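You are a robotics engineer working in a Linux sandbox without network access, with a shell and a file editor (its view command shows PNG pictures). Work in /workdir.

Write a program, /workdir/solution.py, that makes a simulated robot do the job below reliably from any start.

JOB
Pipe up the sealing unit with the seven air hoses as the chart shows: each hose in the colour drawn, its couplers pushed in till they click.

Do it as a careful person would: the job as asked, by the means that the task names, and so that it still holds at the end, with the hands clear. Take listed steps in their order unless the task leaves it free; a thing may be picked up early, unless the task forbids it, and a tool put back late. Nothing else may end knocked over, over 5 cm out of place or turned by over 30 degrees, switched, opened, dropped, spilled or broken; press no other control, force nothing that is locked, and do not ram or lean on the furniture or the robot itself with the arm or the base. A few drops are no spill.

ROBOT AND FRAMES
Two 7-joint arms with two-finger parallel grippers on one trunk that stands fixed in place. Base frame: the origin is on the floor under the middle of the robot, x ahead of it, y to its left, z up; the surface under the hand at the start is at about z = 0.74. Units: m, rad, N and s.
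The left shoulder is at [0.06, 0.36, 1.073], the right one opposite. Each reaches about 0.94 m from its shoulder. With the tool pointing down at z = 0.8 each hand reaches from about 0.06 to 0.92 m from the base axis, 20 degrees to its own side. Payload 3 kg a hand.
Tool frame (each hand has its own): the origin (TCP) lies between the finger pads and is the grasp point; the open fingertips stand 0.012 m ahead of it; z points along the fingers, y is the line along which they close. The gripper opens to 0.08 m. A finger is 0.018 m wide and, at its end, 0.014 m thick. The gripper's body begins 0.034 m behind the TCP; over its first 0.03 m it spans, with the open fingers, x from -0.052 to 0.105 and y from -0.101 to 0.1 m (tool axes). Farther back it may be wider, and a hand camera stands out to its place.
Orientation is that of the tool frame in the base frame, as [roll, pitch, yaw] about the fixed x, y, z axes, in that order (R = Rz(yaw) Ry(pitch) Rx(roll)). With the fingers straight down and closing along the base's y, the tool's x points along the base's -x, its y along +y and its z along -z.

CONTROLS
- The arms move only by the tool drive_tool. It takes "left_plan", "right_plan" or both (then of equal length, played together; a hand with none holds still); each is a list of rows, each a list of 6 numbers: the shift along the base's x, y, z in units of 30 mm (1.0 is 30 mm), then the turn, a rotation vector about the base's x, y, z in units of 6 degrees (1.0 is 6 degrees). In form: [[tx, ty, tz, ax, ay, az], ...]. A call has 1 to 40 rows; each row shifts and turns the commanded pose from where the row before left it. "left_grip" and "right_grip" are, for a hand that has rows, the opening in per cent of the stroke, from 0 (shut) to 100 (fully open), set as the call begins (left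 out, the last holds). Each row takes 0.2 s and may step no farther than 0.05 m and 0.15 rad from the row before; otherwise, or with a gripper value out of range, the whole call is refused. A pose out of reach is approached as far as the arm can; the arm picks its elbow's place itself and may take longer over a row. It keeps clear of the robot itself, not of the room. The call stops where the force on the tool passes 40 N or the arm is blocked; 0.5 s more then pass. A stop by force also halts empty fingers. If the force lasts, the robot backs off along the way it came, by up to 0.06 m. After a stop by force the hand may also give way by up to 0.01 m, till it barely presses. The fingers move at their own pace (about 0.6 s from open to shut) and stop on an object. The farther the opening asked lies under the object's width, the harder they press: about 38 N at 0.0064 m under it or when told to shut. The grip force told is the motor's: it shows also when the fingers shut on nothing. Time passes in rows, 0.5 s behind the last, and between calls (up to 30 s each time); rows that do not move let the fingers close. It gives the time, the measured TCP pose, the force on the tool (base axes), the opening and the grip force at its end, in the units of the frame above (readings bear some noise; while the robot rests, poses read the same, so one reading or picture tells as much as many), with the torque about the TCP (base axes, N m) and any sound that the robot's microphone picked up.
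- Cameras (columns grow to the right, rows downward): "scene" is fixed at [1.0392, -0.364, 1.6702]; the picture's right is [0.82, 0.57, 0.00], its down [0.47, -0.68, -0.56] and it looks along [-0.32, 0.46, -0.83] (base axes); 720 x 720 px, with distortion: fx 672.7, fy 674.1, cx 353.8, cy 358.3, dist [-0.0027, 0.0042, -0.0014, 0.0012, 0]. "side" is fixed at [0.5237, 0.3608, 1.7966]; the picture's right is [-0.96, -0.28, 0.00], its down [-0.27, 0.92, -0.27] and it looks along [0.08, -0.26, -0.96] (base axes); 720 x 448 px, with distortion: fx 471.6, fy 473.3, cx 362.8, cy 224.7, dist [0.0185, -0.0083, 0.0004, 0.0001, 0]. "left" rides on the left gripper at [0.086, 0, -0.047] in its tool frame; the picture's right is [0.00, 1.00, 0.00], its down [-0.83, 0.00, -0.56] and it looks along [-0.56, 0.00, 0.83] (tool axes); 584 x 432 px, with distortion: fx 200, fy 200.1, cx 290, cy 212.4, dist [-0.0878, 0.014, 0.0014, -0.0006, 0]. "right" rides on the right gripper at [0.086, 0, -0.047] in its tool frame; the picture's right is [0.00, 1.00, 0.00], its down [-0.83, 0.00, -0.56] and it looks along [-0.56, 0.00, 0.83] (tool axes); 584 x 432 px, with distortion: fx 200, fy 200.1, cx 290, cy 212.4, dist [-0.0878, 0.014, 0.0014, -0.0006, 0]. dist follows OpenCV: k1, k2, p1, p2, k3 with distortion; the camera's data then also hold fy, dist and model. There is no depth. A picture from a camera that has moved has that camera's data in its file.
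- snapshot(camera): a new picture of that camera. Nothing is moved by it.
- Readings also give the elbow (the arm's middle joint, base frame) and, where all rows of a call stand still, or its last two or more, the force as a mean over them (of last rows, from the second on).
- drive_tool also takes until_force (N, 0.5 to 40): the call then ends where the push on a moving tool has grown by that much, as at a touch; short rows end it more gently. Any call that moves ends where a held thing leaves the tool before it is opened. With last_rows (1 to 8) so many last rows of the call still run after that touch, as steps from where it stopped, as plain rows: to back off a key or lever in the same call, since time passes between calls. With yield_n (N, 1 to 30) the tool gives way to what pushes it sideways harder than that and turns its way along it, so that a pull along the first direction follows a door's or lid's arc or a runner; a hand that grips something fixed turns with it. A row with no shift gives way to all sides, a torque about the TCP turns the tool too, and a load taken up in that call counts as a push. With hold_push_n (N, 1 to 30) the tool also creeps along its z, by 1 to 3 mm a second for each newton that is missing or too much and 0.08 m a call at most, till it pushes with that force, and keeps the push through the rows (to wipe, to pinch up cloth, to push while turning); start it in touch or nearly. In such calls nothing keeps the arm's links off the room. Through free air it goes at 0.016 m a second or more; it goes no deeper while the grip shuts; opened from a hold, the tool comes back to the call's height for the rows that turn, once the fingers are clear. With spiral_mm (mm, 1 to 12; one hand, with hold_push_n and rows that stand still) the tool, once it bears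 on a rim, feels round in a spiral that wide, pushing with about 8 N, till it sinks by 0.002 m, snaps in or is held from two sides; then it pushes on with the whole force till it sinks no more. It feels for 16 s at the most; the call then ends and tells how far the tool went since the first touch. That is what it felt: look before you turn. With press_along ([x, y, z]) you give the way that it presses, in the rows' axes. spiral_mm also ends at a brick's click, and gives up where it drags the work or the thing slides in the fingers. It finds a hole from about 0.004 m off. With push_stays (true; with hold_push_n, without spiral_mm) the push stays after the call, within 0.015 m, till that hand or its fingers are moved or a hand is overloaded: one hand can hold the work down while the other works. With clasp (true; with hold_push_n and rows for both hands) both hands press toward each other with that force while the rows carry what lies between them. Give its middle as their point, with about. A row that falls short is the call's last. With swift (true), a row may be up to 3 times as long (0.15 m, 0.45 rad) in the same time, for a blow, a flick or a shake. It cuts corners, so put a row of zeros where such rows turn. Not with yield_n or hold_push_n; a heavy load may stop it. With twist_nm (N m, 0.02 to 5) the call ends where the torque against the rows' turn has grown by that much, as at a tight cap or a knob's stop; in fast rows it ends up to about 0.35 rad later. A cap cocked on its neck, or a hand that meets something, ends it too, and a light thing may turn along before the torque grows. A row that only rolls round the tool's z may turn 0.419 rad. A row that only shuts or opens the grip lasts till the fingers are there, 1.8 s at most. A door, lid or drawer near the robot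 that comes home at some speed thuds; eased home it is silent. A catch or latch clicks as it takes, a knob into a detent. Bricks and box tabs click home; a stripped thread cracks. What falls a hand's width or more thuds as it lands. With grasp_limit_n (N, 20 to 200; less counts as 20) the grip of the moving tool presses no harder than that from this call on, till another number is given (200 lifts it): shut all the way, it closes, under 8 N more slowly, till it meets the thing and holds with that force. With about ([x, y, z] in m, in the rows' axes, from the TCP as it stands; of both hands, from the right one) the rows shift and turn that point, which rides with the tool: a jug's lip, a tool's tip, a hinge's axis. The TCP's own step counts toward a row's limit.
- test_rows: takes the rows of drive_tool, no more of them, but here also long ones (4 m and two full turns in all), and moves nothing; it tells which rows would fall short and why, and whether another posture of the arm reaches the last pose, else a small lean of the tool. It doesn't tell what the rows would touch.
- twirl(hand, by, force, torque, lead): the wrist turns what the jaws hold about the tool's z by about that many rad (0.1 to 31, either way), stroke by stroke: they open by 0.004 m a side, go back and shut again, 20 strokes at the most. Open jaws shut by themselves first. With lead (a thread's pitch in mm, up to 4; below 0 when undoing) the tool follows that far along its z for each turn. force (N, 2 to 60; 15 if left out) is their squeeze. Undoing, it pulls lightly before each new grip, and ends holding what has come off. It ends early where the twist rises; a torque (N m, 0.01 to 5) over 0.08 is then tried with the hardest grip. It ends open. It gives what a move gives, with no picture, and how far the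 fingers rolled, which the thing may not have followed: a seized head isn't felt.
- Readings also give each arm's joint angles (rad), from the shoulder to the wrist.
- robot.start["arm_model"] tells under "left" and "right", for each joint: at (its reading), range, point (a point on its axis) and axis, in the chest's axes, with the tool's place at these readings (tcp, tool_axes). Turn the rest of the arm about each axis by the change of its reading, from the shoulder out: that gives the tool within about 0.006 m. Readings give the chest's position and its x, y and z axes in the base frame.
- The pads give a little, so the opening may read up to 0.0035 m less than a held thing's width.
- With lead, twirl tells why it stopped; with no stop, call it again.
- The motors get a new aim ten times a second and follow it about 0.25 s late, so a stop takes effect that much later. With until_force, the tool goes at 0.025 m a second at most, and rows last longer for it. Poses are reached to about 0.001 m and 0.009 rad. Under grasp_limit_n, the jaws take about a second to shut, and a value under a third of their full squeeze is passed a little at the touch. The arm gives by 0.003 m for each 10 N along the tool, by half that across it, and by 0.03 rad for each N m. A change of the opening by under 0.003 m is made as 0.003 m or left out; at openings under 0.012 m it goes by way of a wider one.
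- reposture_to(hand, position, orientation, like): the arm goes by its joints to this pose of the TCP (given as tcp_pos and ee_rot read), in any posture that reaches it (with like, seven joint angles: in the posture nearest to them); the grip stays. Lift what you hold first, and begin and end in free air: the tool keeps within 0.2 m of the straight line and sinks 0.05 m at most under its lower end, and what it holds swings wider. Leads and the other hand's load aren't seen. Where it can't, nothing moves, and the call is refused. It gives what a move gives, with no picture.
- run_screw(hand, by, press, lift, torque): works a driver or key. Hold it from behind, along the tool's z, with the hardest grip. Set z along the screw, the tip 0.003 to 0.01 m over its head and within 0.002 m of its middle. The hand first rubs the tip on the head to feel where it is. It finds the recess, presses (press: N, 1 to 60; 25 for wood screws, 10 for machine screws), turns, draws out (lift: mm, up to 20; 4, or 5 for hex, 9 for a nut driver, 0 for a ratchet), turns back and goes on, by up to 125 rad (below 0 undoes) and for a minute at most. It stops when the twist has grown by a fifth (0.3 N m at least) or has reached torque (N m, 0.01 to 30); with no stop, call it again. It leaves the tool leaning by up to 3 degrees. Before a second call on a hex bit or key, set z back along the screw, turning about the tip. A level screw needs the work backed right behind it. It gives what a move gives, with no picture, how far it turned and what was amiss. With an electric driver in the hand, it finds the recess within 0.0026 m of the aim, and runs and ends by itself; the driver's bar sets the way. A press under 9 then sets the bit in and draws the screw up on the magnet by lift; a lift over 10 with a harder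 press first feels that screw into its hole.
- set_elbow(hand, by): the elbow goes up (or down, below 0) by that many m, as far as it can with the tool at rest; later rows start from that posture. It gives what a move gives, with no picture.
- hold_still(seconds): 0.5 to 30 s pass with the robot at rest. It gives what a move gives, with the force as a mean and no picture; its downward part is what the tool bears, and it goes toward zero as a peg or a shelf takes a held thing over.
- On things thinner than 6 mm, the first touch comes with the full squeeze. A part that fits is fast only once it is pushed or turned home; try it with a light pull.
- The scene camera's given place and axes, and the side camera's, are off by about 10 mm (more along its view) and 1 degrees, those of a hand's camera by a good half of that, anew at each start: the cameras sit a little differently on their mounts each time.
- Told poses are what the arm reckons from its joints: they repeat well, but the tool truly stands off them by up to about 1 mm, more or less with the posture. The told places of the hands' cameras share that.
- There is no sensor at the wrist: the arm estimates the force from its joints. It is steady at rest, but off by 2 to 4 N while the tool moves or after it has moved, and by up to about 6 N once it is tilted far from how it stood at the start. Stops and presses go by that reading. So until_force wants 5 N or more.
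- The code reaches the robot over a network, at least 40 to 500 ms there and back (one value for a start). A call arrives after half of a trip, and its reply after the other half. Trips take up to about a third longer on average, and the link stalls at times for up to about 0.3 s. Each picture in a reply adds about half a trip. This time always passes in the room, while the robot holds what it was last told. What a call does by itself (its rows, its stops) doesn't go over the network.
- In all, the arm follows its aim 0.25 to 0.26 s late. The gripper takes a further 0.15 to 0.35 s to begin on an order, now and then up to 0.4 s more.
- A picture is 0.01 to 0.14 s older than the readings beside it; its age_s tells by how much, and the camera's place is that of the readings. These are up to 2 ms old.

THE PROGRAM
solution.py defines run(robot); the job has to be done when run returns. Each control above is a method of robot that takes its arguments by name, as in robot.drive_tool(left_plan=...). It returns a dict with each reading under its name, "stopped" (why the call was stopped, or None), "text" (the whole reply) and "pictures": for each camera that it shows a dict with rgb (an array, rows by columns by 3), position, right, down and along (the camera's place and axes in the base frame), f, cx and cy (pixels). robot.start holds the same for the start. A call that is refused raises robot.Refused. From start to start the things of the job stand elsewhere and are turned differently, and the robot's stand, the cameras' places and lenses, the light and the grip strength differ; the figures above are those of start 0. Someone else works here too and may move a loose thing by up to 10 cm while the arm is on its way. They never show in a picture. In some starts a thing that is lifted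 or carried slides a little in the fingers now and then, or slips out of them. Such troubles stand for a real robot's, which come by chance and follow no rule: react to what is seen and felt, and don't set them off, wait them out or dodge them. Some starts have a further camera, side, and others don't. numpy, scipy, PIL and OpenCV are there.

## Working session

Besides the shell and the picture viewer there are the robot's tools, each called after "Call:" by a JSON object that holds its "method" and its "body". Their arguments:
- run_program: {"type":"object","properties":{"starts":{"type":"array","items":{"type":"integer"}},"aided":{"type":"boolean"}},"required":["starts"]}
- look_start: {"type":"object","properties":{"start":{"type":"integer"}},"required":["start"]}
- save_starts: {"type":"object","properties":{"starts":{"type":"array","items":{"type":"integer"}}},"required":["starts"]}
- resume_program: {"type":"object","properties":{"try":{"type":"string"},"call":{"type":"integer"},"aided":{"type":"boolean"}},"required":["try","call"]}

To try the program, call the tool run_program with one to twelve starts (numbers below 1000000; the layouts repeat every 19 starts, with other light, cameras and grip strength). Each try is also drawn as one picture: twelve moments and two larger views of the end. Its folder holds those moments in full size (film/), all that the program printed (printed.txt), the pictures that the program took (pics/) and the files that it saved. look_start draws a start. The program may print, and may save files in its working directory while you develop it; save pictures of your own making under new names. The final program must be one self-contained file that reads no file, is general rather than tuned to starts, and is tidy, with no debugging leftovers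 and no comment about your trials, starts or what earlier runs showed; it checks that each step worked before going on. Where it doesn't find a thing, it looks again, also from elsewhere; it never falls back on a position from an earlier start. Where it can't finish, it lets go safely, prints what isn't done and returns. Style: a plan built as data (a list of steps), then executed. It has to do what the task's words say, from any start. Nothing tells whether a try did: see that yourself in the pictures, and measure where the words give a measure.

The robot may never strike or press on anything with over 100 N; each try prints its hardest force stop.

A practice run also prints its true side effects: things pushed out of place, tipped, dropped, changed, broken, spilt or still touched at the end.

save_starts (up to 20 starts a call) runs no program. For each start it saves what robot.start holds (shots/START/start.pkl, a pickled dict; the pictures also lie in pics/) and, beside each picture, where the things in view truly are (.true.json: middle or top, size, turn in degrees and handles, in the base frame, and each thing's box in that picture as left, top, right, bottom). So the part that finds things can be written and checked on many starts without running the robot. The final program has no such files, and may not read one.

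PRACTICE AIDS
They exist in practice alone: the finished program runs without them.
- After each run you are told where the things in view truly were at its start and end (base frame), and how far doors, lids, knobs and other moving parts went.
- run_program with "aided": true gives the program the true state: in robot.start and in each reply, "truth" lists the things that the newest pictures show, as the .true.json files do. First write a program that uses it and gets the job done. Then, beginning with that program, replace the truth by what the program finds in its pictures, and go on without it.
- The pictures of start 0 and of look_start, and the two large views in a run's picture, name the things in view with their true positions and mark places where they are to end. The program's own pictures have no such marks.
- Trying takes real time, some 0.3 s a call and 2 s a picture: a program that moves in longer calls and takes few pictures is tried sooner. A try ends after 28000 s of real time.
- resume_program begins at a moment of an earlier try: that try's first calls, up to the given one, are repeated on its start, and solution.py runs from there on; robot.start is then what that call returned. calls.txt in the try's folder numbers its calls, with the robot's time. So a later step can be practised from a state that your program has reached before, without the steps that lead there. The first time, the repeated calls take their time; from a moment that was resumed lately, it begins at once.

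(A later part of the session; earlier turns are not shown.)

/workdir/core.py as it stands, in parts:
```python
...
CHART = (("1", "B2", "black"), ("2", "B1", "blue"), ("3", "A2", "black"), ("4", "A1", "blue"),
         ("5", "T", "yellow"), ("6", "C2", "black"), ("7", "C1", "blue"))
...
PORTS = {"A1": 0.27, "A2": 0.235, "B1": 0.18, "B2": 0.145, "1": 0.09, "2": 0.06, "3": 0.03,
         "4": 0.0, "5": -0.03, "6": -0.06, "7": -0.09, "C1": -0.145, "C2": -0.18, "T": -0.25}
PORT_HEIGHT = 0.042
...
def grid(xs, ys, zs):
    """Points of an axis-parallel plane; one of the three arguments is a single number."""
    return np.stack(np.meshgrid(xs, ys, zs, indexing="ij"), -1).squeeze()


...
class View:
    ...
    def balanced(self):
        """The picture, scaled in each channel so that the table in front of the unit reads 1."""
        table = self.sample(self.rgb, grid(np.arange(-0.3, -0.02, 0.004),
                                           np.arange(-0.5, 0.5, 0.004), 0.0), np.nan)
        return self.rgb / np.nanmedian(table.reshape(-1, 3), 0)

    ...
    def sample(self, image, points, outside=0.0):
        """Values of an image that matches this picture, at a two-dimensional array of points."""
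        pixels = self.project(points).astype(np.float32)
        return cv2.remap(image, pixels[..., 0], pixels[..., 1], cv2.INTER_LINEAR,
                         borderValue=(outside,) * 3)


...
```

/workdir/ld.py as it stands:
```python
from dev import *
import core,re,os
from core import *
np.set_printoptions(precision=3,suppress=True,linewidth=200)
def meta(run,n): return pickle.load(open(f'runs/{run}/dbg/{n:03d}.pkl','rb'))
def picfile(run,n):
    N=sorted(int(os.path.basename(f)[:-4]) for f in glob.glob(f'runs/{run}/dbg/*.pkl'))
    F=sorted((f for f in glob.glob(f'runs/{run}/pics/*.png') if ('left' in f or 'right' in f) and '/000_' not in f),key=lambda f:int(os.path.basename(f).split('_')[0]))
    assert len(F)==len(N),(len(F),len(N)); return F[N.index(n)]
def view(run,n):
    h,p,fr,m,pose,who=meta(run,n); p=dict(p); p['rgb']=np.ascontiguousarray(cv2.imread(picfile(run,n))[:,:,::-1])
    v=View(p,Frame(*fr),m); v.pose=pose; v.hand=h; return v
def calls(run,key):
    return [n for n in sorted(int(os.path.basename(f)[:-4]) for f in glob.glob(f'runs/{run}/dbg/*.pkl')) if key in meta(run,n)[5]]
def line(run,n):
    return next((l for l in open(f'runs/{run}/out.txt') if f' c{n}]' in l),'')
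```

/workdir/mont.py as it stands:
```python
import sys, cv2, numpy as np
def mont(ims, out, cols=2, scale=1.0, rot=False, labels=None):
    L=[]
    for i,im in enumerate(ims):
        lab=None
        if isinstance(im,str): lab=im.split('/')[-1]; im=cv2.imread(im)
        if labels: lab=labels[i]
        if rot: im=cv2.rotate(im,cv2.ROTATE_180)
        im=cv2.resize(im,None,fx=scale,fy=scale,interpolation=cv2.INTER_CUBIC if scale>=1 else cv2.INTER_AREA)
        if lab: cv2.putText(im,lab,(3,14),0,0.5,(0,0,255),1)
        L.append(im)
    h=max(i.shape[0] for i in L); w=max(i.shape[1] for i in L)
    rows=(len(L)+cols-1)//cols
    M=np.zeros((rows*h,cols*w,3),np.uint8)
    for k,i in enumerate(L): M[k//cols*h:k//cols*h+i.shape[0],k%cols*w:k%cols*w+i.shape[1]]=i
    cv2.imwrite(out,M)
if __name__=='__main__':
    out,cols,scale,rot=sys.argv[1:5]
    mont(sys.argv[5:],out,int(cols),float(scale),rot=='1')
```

View /workdir/v/ends.jpg

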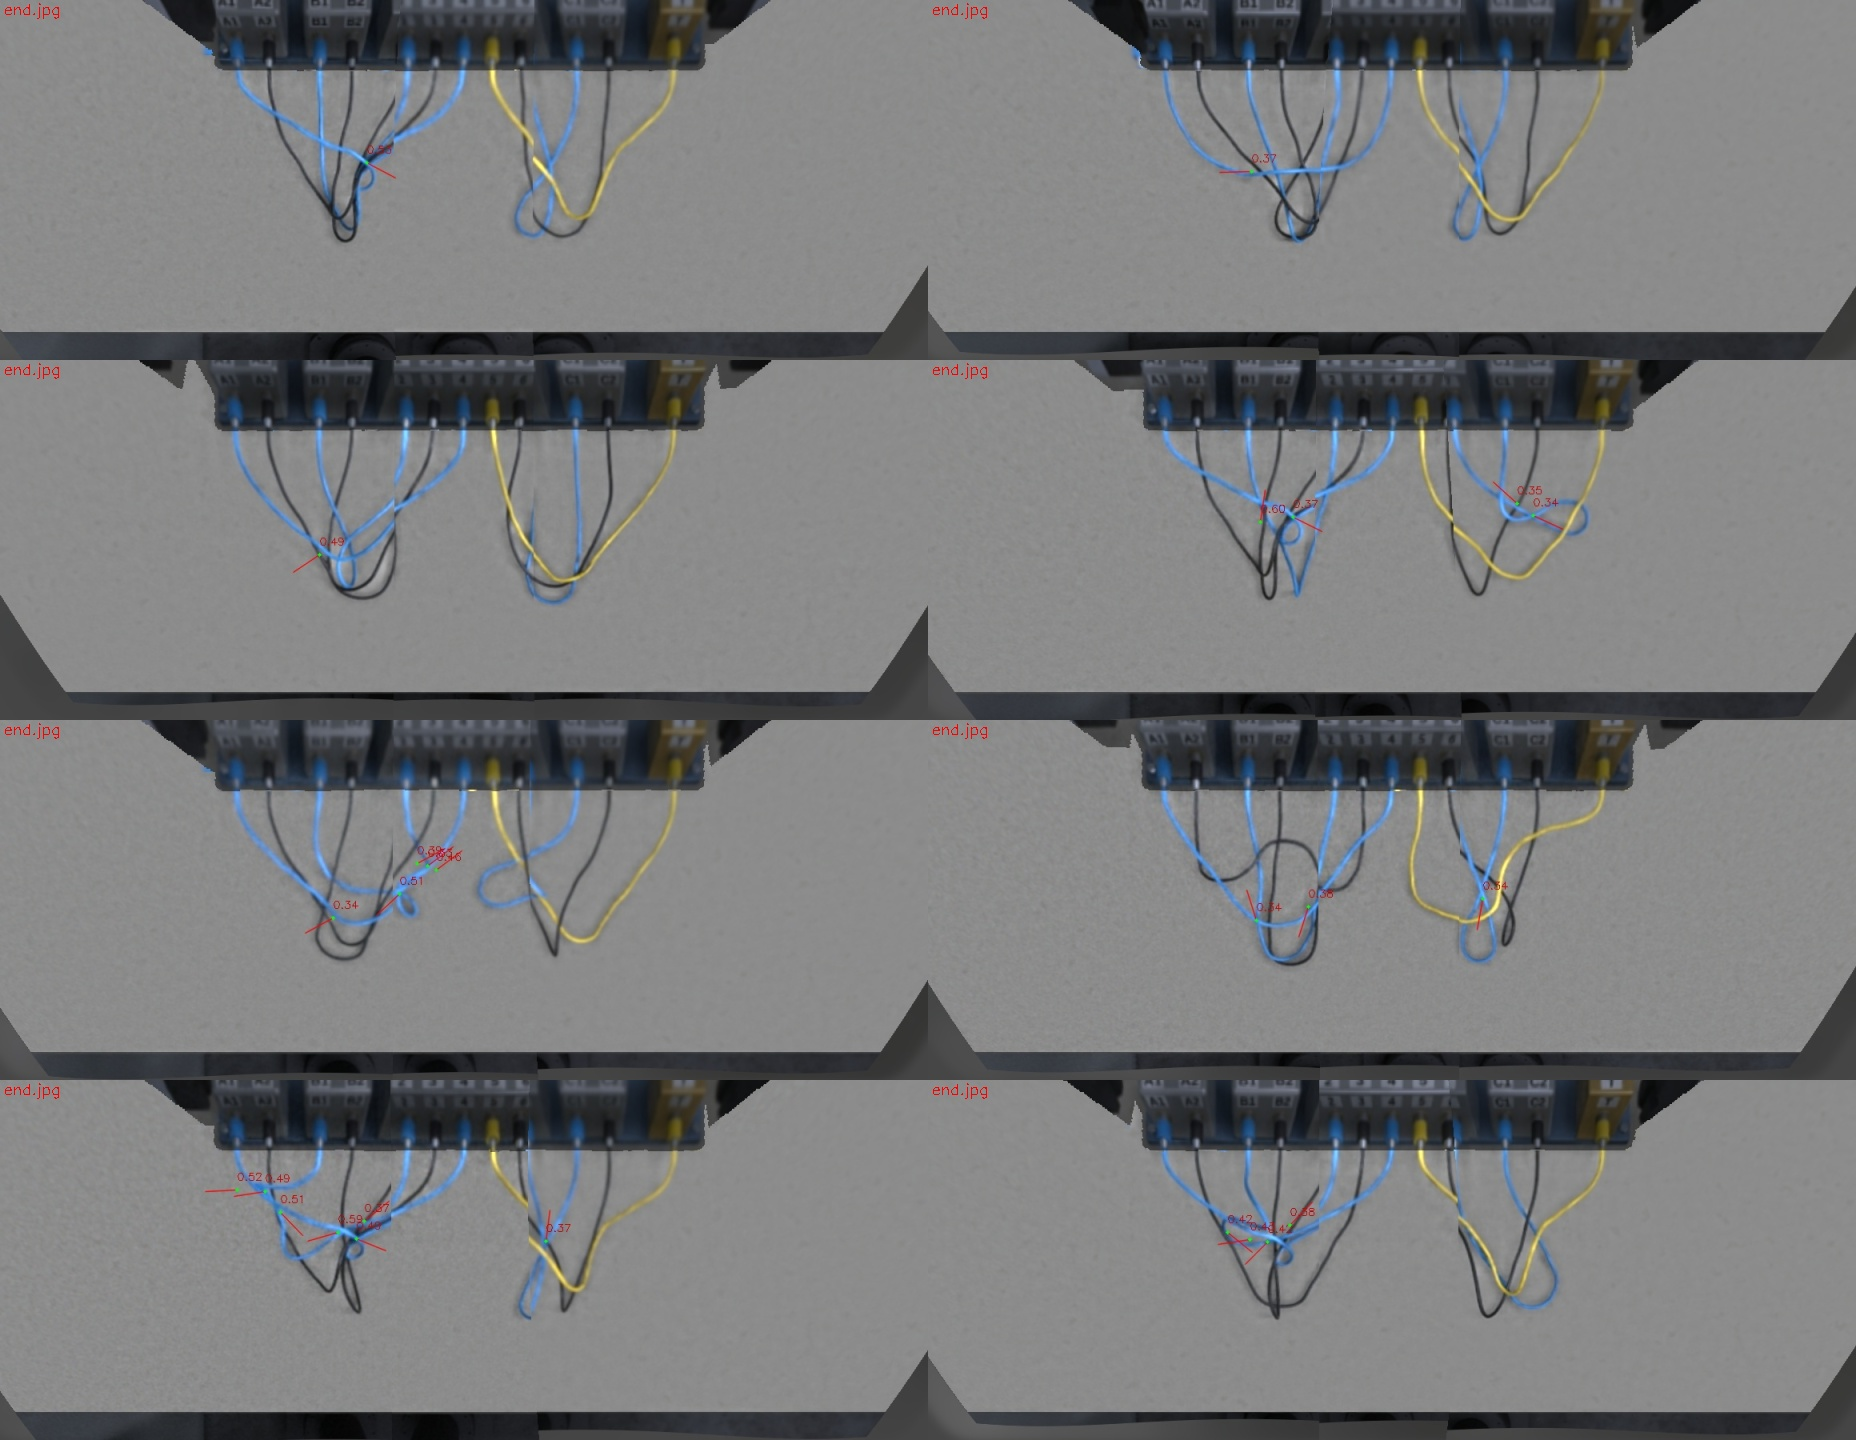

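```bash
cd /workdir; f(){ awk -v a=$2 -v b=$3 'match($0,/c[0-9]+\]/){n=substr($0,RSTART+1,RLENGTH-2)+0; if(n>=a&&n<=b)print}' runs/017_start$1/out.txt | sed 's/  */ /g' | cut -c1-420; echo; }; f 56 254 269; f 43 36 42; f 44 250 254; f 39 71 75; f 39 138 139
```

```text
[733s c254] MOVE r yellow 5 1 cost 0.08 hold 0.06 None [-0.213 -0.018 47.75 ] -> [-0.213 -0.018]
[742s c255] . r 10 [-0.1931 0.0037 0.1145 47.5704 10.1986] err [-0.3 -0.3 -0.5 -0.2 0.2] F [-1.2 -0.3 2.3] w 0.0218 0.1 
[747s c257] . r 5 [-0.2132 -0.0175 0.0432 45.2212 9.9122] err [ 0.3 -0. 0.6 -0. -0.1] F [-2.3 0.4 0.3] w 0.0218 0.0 
[749s c258] . r 10 [-0.2136 -0.0168 0.0138 45.3931 9.9122] err [-0.1 0.7 -0.8 0.1 -0.1] F [-0.7 1.1 0.9] w 0.0218 0.1 
[751s c259] . r 1 [-0.2135 -0.0167 0.0139 45.3931 9.9122] err [-0. 0.8 -0.7 0.1 -0.1] F [-0.7 1.1 1. ] w 0.0132 42.7 
[754s c260] . r 14 [-0.0609 -0.0304 0.0904 0.0722 10.0268] err [-0.9 -0.4 0.8 0.1 0. ] F [-1.5 -0.6 1.1] w 0.0132 42.7 
[756s c261] . r 5 [-0.0326 -0.0304 0.0495 0.0722 10.0268] err [ 1.4 -0.4 0.2 0.1 0. ] F [-0.3 1.6 2.6] w 0.0132 43.2 
[757s c262] . r 1 [-0.0343 -0.0298 0.0495 -0.3395 10.3132] err [-0.3 0.2 0.2 -0.3 0.3] F [-2.6 1.7 0.7] w 0.0132 43.2 
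[761s c263] . r 4 [-0.0195 -0.0297 0.0462 -0.4541 8.7663] err [14.5 0.3 -3.1 -0.5 -1.2] F [-1.1 -0.2 1.9] w 0.0132 42.8 the right tool went since the first touch: [0.0063, -0.0004, -0.0022] | stopped in row 4 (right hand): it sank and bears again, or is held from two sides; the commanded pose is now the measured one
[763s c264] . r 6 [-0.0395 -0.0295 0.0453 -0.3968 8.7663] err [ 0. 0.1 -0.9 0.1 -0. ] F [-2.1 0.6 2.3] w 0.0132 43.0 
[764s c265] . r 3 [-0.0348 -0.0298 0.0497 -0.0424 2.521 ] err [-0.8 0.2 0.4 -0. 0.1] F [-2.1 -0.3 1.3] w 0.0132 43.4 
[765s c266] . r 1 [-0.033 -0.0303 0.0499 -0.0424 2.521 ] err [ 1. -0.3 0.6 -0. 0.1] F [ 0.3 -1.1 1.7] w 0.0132 43.3 
[783s c267] . r 4 [-0.0195 -0.0299 0.0494 0.3013 1.8908] err [14.5 0.1 0.1 0.3 -0.5] F [-12.4 3.2 -2.2] w 0.0132 42.9 the right tool went since the first touch: [0.0033, -0.0001, 0.0004]
[785s c268] . r 6 [-0.0339 -0.032 0.0521 -0.1676 2.521 ] err [ 5.6 -2.2 2.7 -0.5 0.6] F [0.7 1.2 0.4] w 0.0132 43.2 
[786s c269] . r 4 [-0.0902 -0.0303 0.0893 -0.0424 9.7976] err [-0.2 -0.3 -0.3 -0. -0.2] F [-0.8 -1.9 1.1] w 0.0132 43.3 

[116s c36] . l 5 [-0.0343 0.1805 0.0505 -0.1657 9.9695] err [-0.3 0.5 0.6 -0.2 -0. ] F [-0.9 2. -0.2] w 0.0129 26.0 
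[117s c37] . l 1 [-0.0338 0.1789 0.0494 -0.1657 9.8549] err [ 0.2 -1.1 -0.5 -0.2 -0.1] F [-0.5 2.5 0.4] w 0.0129 26.1 
[128s c38] . l 4 [-0.0179 0.1791 0.0497 1.9076 8.709 ] err [16.1 -0.9 -0.2 1.9 -1.3] F [ 6.3 0.8 -1.4] w 0.0129 25.8 the left tool went since the first touch: [0.0058, -0.0007, 0.0] | stopped in row 4 (left hand): it sank and bears again, or is held from two sides; the commanded pose is now the measured one
[130s c39] . l 6 [-0.0398 0.1789 0.0495 2.0222 8.4798] err [-1.9 -0.2 -0.2 0.1 -0.2] F [1.1 2.5 0.7] w 0.0129 25.9 
[132s c40] . l 3 [-0.0341 0.18 0.0498 -0.2803 10.7143] err [-0.1 -0. -0.1 -0.3 0. ] F [-0.8 1.1 1.3] w 0.0129 26.0 
[138s c41] . l 4 [-0.014 0.1801 0.0503 -0.2803 8.8236] err [20. 0.1 0.4 -0.3 -1.9] F [-0.8 -0.1 -0.5] w 0.0129 26.8 the left tool went since the first touch: [0.0097, -0.0001, 0.0013] | heard: snap | stopped in row 4 (left hand): it sank and bears again, or is held from two sides; the commanded pose is now the measured one
[138s c41] blue hose from 2 to B1: clicked into port B1
[140s c42] . l 1 [-0.014 0.1801 0.0503 -0.2803 8.8236] err [0. 0. 0. 0. 0.] F [-0.5 0.1 0.4] w 0.0179 0.0 

[830s c250] . l 1 [-0.0331 0.0302 0.0503 -0.2851 9.9122] err [ 0.9 0.2 0.4 -0.3 -0.1] F [ 0.7 -2.7 -0.3] w 0.0129 31.2 
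[842s c251] . l 4 [-0.0173 0.0299 0.0502 1.3298 8.3079] err [16.7 -0.1 0.3 1.3 -1.7] F [ 3.8 -3.7 -2.8] w 0.0129 31.3 the left tool went since the first touch: [0.0058, -0.0006, 0.0006] | stopped in row 4 (left hand): it sank and bears again, or is held from two sides; the commanded pose is now the measured one
[844s c252] . l 6 [-0.039 0.0294 0.0506 1.3298 8.0214] err [-1.7 -0.5 0.4 0. -0.3] F [ 1.3 -1. -1.9] w 0.0127 30.7 
[846s c253] . l 3 [-0.034 0.0305 0.049 -0.1705 9.7976] err [-0. 0.5 -0.9 -0.2 0. ] F [ 0.6 -2.6 -0.7] w 0.0127 31.0 
[847s c254] . l 1 [-0.0345 0.0299 0.0506 -0.0559 9.9695] err [-0.5 -0.1 0.7 -0.1 0.2] F [ 0.8 -2.4 -1.5] w 0.0127 30.9 

[209s c71] . l 5 [-0.0336 0.1802 0.0496 -0.0992 10.1986] err [ 0.4 0.2 -0.2 -0.1 0.2] F [0.4 0.2 0.9] w 0.0129 38.7 
[219s c72] . l 4 [-0.0205 0.1794 0.0525 0.427 7.3339] err [13.5 -0.6 2.7 0.4 -2.7] F [-1.2 0.8 0.2] w 0.0129 39.4 the left tool went since the first touch: [0.004, -0.0004, 0.0029] | stopped in row 4 (left hand): it sank and bears again, or is held from two sides; the commanded pose is now the measured one
[220s c73] . l 5 [-0.0401 0.1791 0.0529 0.427 7.1047] err [ 0.4 -0.3 0.4 0. -0.2] F [ 1. 0.5 -0.2] w 0.0129 38.7 
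[221s c74] . l 3 [-0.0346 0.181 0.0494 -0.1565 17.0168] err [-0.6 1. -0.4 -0.2 0.4] F [ 0.4 -0.8 0.9] w 0.0129 39.0 
[222s c75] . l 1 [-0.0335 0.1796 0.0494 -0.0419 16.5012] err [ 0.5 -0.4 -0.4 -0. -0.1] F [ 0.1 0.7 -0.4] w 0.0129 39.4 

[383s c138] . r 1 [-0.0341 -0.1795 0.0524 0.1662 9.9695] err [-0.1 0.5 0.3 0.2 -0. ] F [-0.7 0.8 -1.3] w 0.0129 38.8 
[390s c139] . r 4 [-0.0129 -0.1799 0.0482 -0.0163 8.4225] err [21.1 0.1 -3.9 -0. -1.6] F [-3.8 -0.6 -1.6] w 0.0129 39.1 the right tool went since the first touch: [0.0103, 0.0, -0.0043] | heard: snap | stopped in row 4 (right hand): it sank and bears again, or is held from two sides; the commanded pose is now the measured one
[390s c139] black hose from 6 to C2: clicked into port C2
```

```bash
cd /workdir; ls runs/017_start38/pics | head -20; python3 - <<'EOF'
import cv2,glob
from mont import mont
F=sorted(glob.glob('runs/017_start38/pics/*'))
mont(['runs/017_start38/pics/000_scene.png']+[f for f in F if '000_' not in f][:3],'v/a.jpg',2,1.3)
EOF
awk 'length>100{print FILENAME": "FNR": "length}' src/*.py
```

```text
000_left.json
000_left.png
000_right.json
000_right.png
000_scene.json
000_scene.png
000_side.json
000_side.png
003_left.json
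003_left.png
006_left.json
006_left.png
008_left.json
008_left.png
011_left.json
011_left.png
015_right.json
015_right.png
017_right.json
017_right.png
src/00_head.py: 52: 102
src/30_see.py: 26: 101
src/30_see.py: 144: 102
src/40_scene.py: 60: 108
src/40_scene.py: 61: 114
src/40_scene.py: 63: 101
src/40_scene.py: 120: 101Traceback (most recent call last):
  File "<stdin>", line 4, in <module>
  File "/workdir/mont.py", line 9, in mont
    im=cv2.resize(im,None,fx=scale,fy=scale,interpolation=cv2.INTER_CUBIC if scale>=1 else cv2.INTER_AREA)
cv2.error: OpenCV(4.12.0) /io/opencv/modules/imgproc/src/resize.cpp:4208: error: (-215:Assertion failed) !ssize.empty() in function 'resize'
```

View /workdir/v/a.jpg

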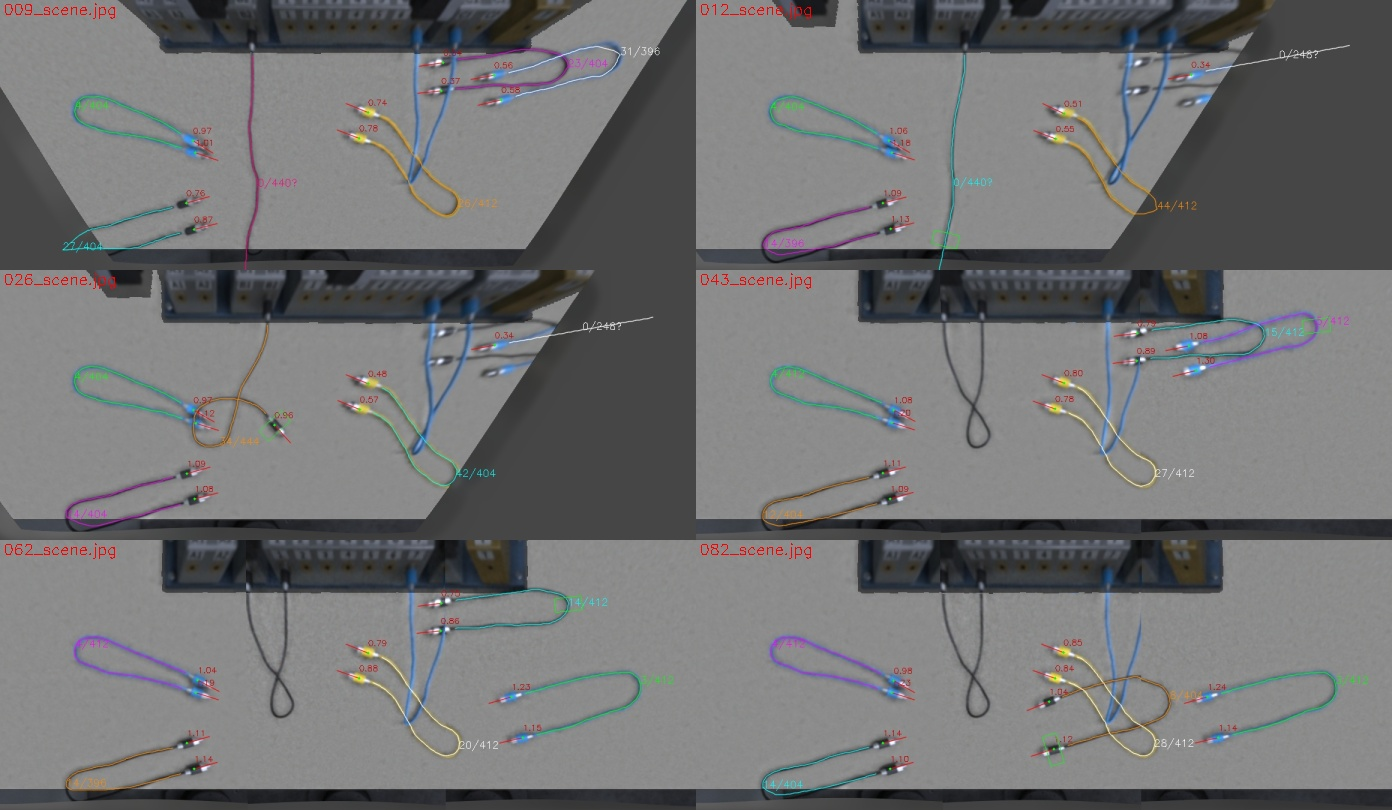

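```bash
cd /workdir; python3 - <<'EOF'
import cv2,glob
from mont import mont
F=sorted(glob.glob('runs/017_start38/pics/*.png'))
mont(['runs/017_start38/pics/000_scene.png','runs/017_start38/pics/008_left.png'],'v/a.jpg',2,1.3)
EOF
```

```text
(no output)
```

View /workdir/v/a.jpg

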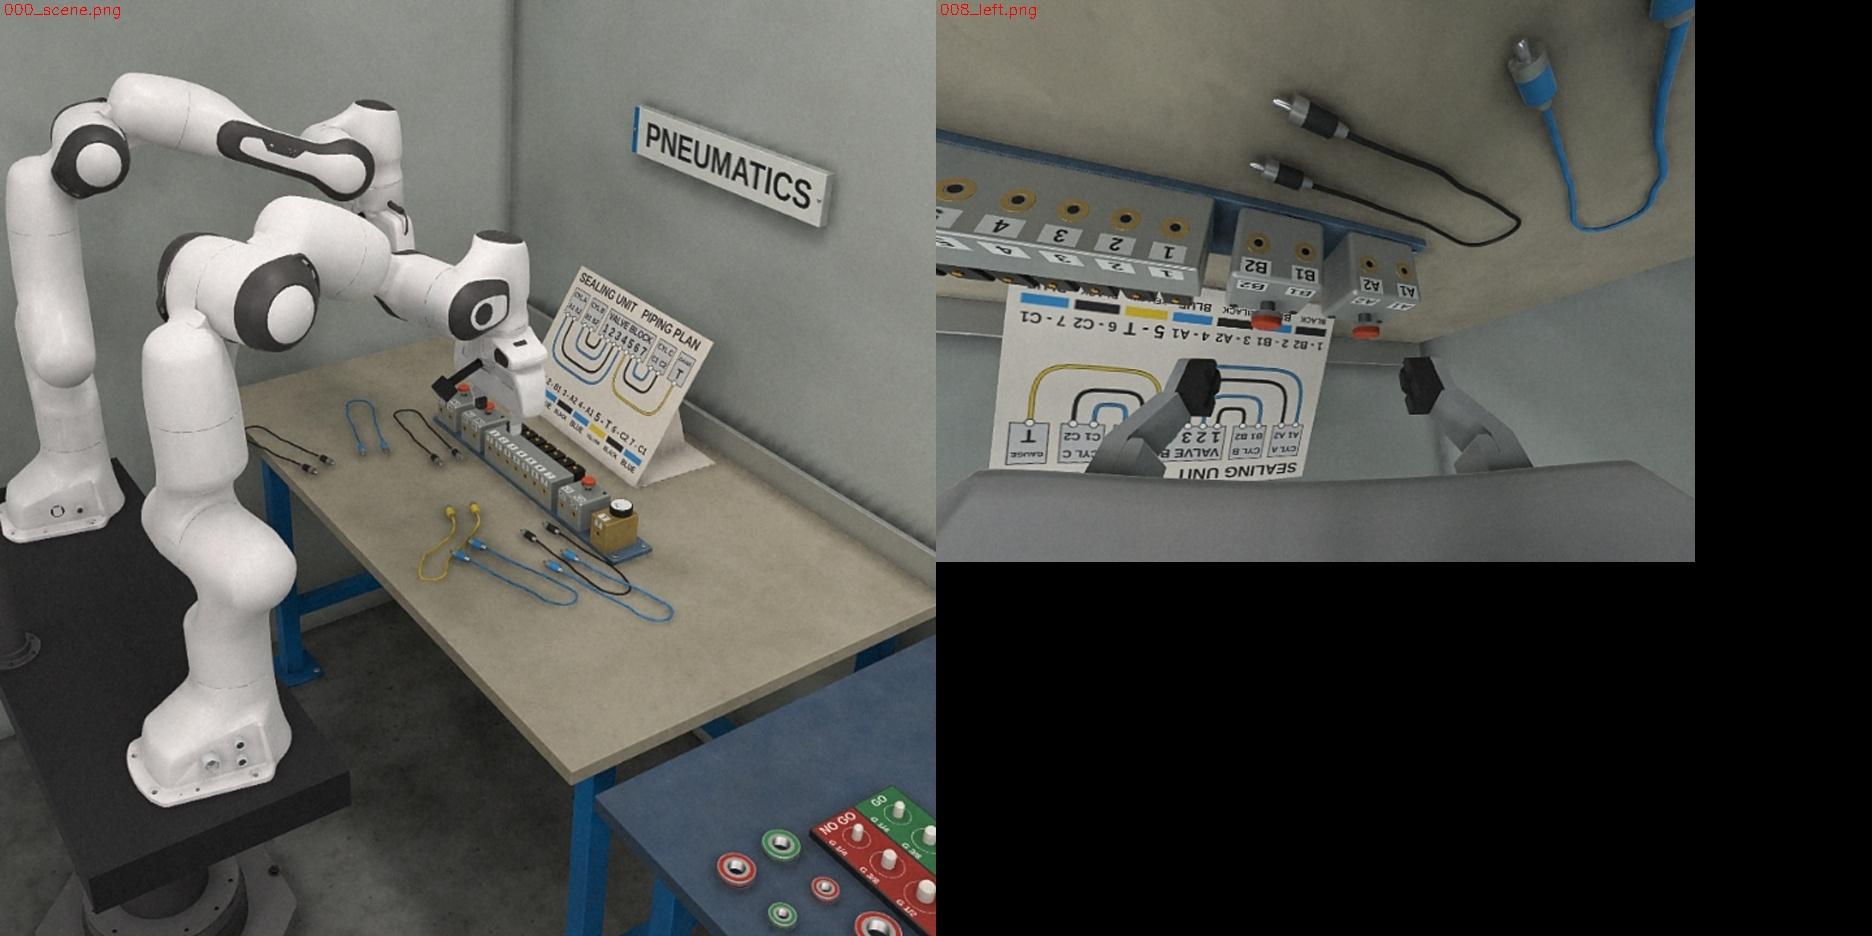

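View /workdir/runs/017_start43/film.png

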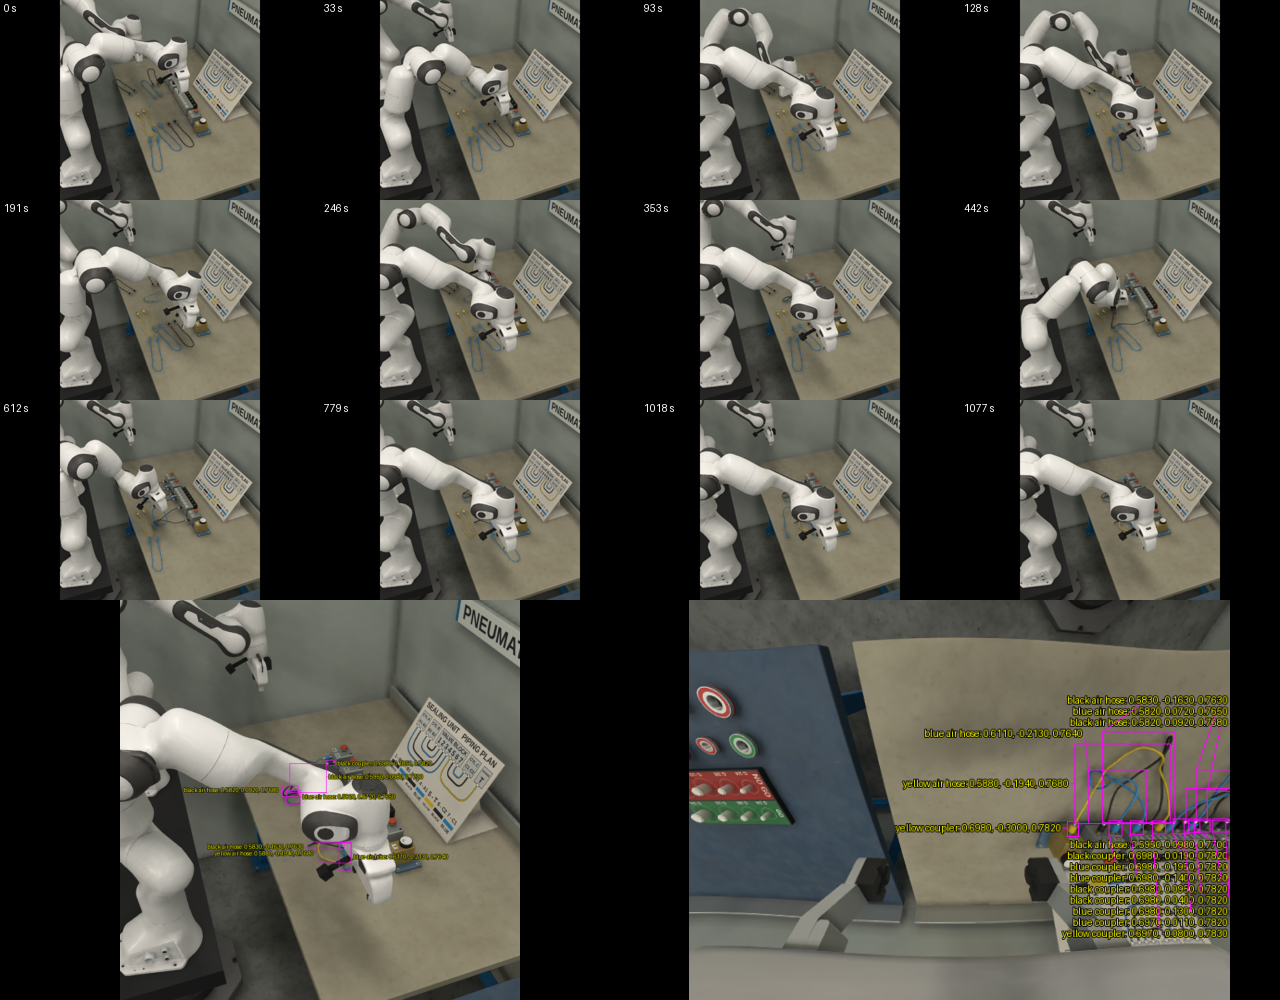

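```bash
cd /workdir; cat > t19.py <<'EOF'
from ld import *
import sys
COL={p:c for a,b,c in CHART for p in (a,b)}
def seating(view,port,colour):
    xs=np.arange(-0.05,0.0061,0.0005)
    rgb=view.sample(view.balanced(),grid(xs,PORTS[port]+np.array([-0.0005,0,0.0005]),PORT_HEIGHT)).mean(1)
    return xs,rgb
rows=[]
for run in sorted(glob.glob('runs/017_*'))[:3]:
    run=run[5:]; V=[view(run,n) for n in calls(run,'survey')[-3:]]
    ims=[]
    for p in PORTS:
        v=min(V,key=lambda v:abs(v.origin[1]-PORTS[p]))
        im=v.sample(v.balanced(),grid(np.arange(0.01,-0.06,-0.00025),PORTS[p]+np.arange(0.015,-0.015,-0.00025),PORT_HEIGHT))
        ims.append(np.clip(im[...,::-1]*170,0,255).astype(np.uint8))
    rows+=ims
V=[view(run,n) for n in calls(run,'survey')[:3]]
for p in PORTS:
    v=min(V,key=lambda v:abs(v.origin[1]-PORTS[p]))
    im=v.sample(v.balanced(),grid(np.arange(0.01,-0.06,-0.00025),PORTS[p]+np.arange(0.015,-0.015,-0.00025),PORT_HEIGHT))
    rows.append(np.clip(im[...,::-1]*170,0,255).astype(np.uint8))
mont(rows,'v/a.jpg',14,0.9)
EOF
python3 t19.py
```

```text
(no output)
```

View /workdir/v/a.jpg

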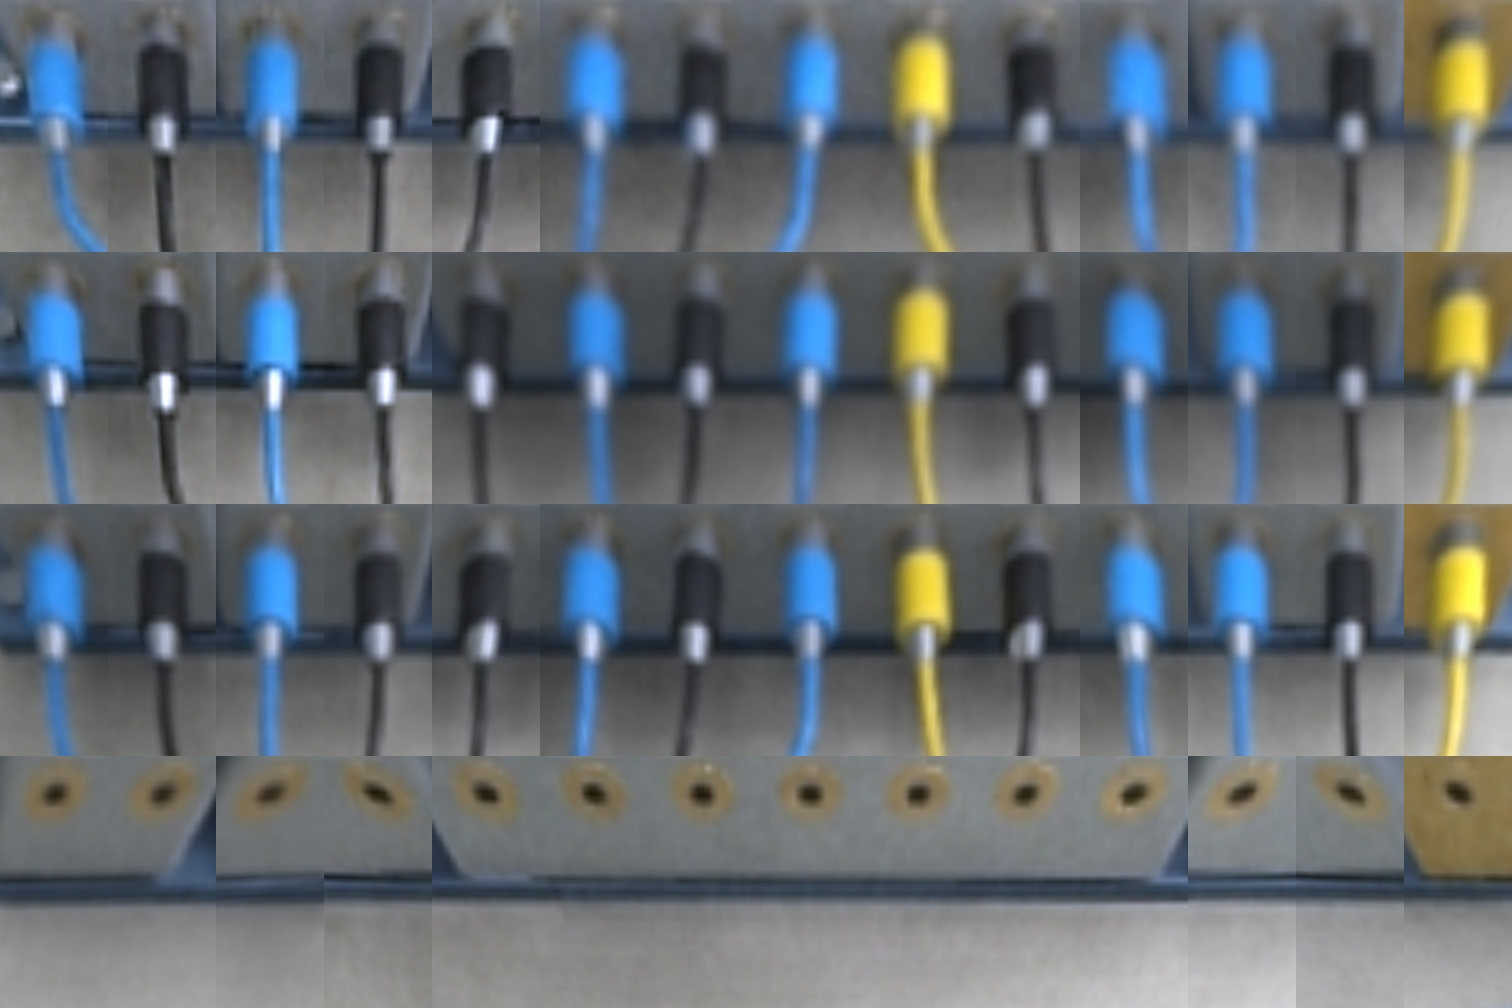

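```bash
cd /workdir; cat > t19.py <<'EOF'
from ld import *
import sys
def ferrule(view,port):
    xs = np.arange(-0.06, 0.0, 0.0005)
    strip = grid(xs, PORTS[port] + np.linspace(-0.001, 0.001, 3), PORT_HEIGHT)
    light = ndimage.uniform_filter1d(view.sample(view.balanced().min(2), strip).mean(1), 15)
    contrast = light[16:-16] - (light[:-32] + light[32:]) / 2
    return -xs[16 + contrast.argmax()]*1e3,contrast.max()
np.set_printoptions(precision=2)
for run in sorted(glob.glob('runs/017_*')):
    run=run[5:]
    for sl in (slice(-3,None),slice(0,3)):
        V=[view(run,n) for n in calls(run,'survey')[sl]]
        R=np.array([ferrule(min(V,key=lambda v:abs(v.origin[1]-PORTS[p])),p) for p in PORTS])
        print(run[-2:],R[:,0],R[:,1].min().round(2),R[:,1].max().round(2))
EOF
python3 t19.py
```

```text
38 [26.5 27.  27.  26.5 27.  26.5 27.  26.  26.5 26.  27.  27.  27.  27.5] 0.29 0.73
38 [11.  10.  34.  42.5 10.   9.5  9.5  9.5 10.5 10.   9.5 35.  36.5 50. ] 0.14 0.27
39 [27.5 28.5 28.  27.  27.  27.5 26.5 27.  26.5 26.5 27.  27.  27.5 28. ] 0.29 0.79
39 [10.   9.  33.5 10.5  9.5 10.   9.5 10.  10.5 10.  10.  10.  35.  36.5] 0.09 0.21
41 [28.  27.5 28.  27.5 28.  28.  28.  27.5 28.5 27.5 28.  27.5 27.5 27.5] 0.3 0.66
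41 [10.   9.5  9.5 10.   9.5 10.  10.   9.   9.5  9.5 35.  34.5 34.5 35.5] 0.16 0.23
43 [27.5 27.5 27.5 27.5 27.5 28.  26.5 26.5 26.5 27.5 26.5 27.  27.  27. ] 0.27 0.72
43 [ 9.   8.5  8.5 11.  10.  10.  10.  10.  10.  10.   9.5 10.5 10.  35.5] 0.1 0.23
44 [27.  27.  27.5 27.5 27.  28.  27.  27.5 27.  27.5 27.  26.5 26.  26.5] 0.31 0.59
44 [10.   9.5 15.  14.5  9.5  9.5 10.  10.  10.5 10.  10.  11.  15.5  8.5] 0.09 0.19
45 [27.5 30.  27.5 27.5 27.5 28.  27.  27.  27.5 27.5 28.  28.  27.5 28. ] 0.38 0.84
45 [10.5  9.5  9.5 11.5 10.5 10.  10.5 10.  10.  10.  10.  11.  10.  42.5] 0.14 0.22
50 [26.5 26.5 27.5 27.5 27.5 27.5 27.5 28.  27.5 28.  26.5 27.  26.5 27. ] 0.25 0.71
50 [11.   9.5 11.  10.5 10.5 10.5 10.  10.  10.  10.  34.5 10.  10.  35.5] 0.11 0.19
56 [27.  27.5 26.  27.  27.5 27.5 28.  27.5 28.5 27.5 26.5 27.5 27.  27. ] 0.29 0.81
56 [39.5 10.  11.  14.5 10.  10.  10.  10.5 10.5 10.5 33.5 14.5 13.  33.5] 0.12 0.37
```

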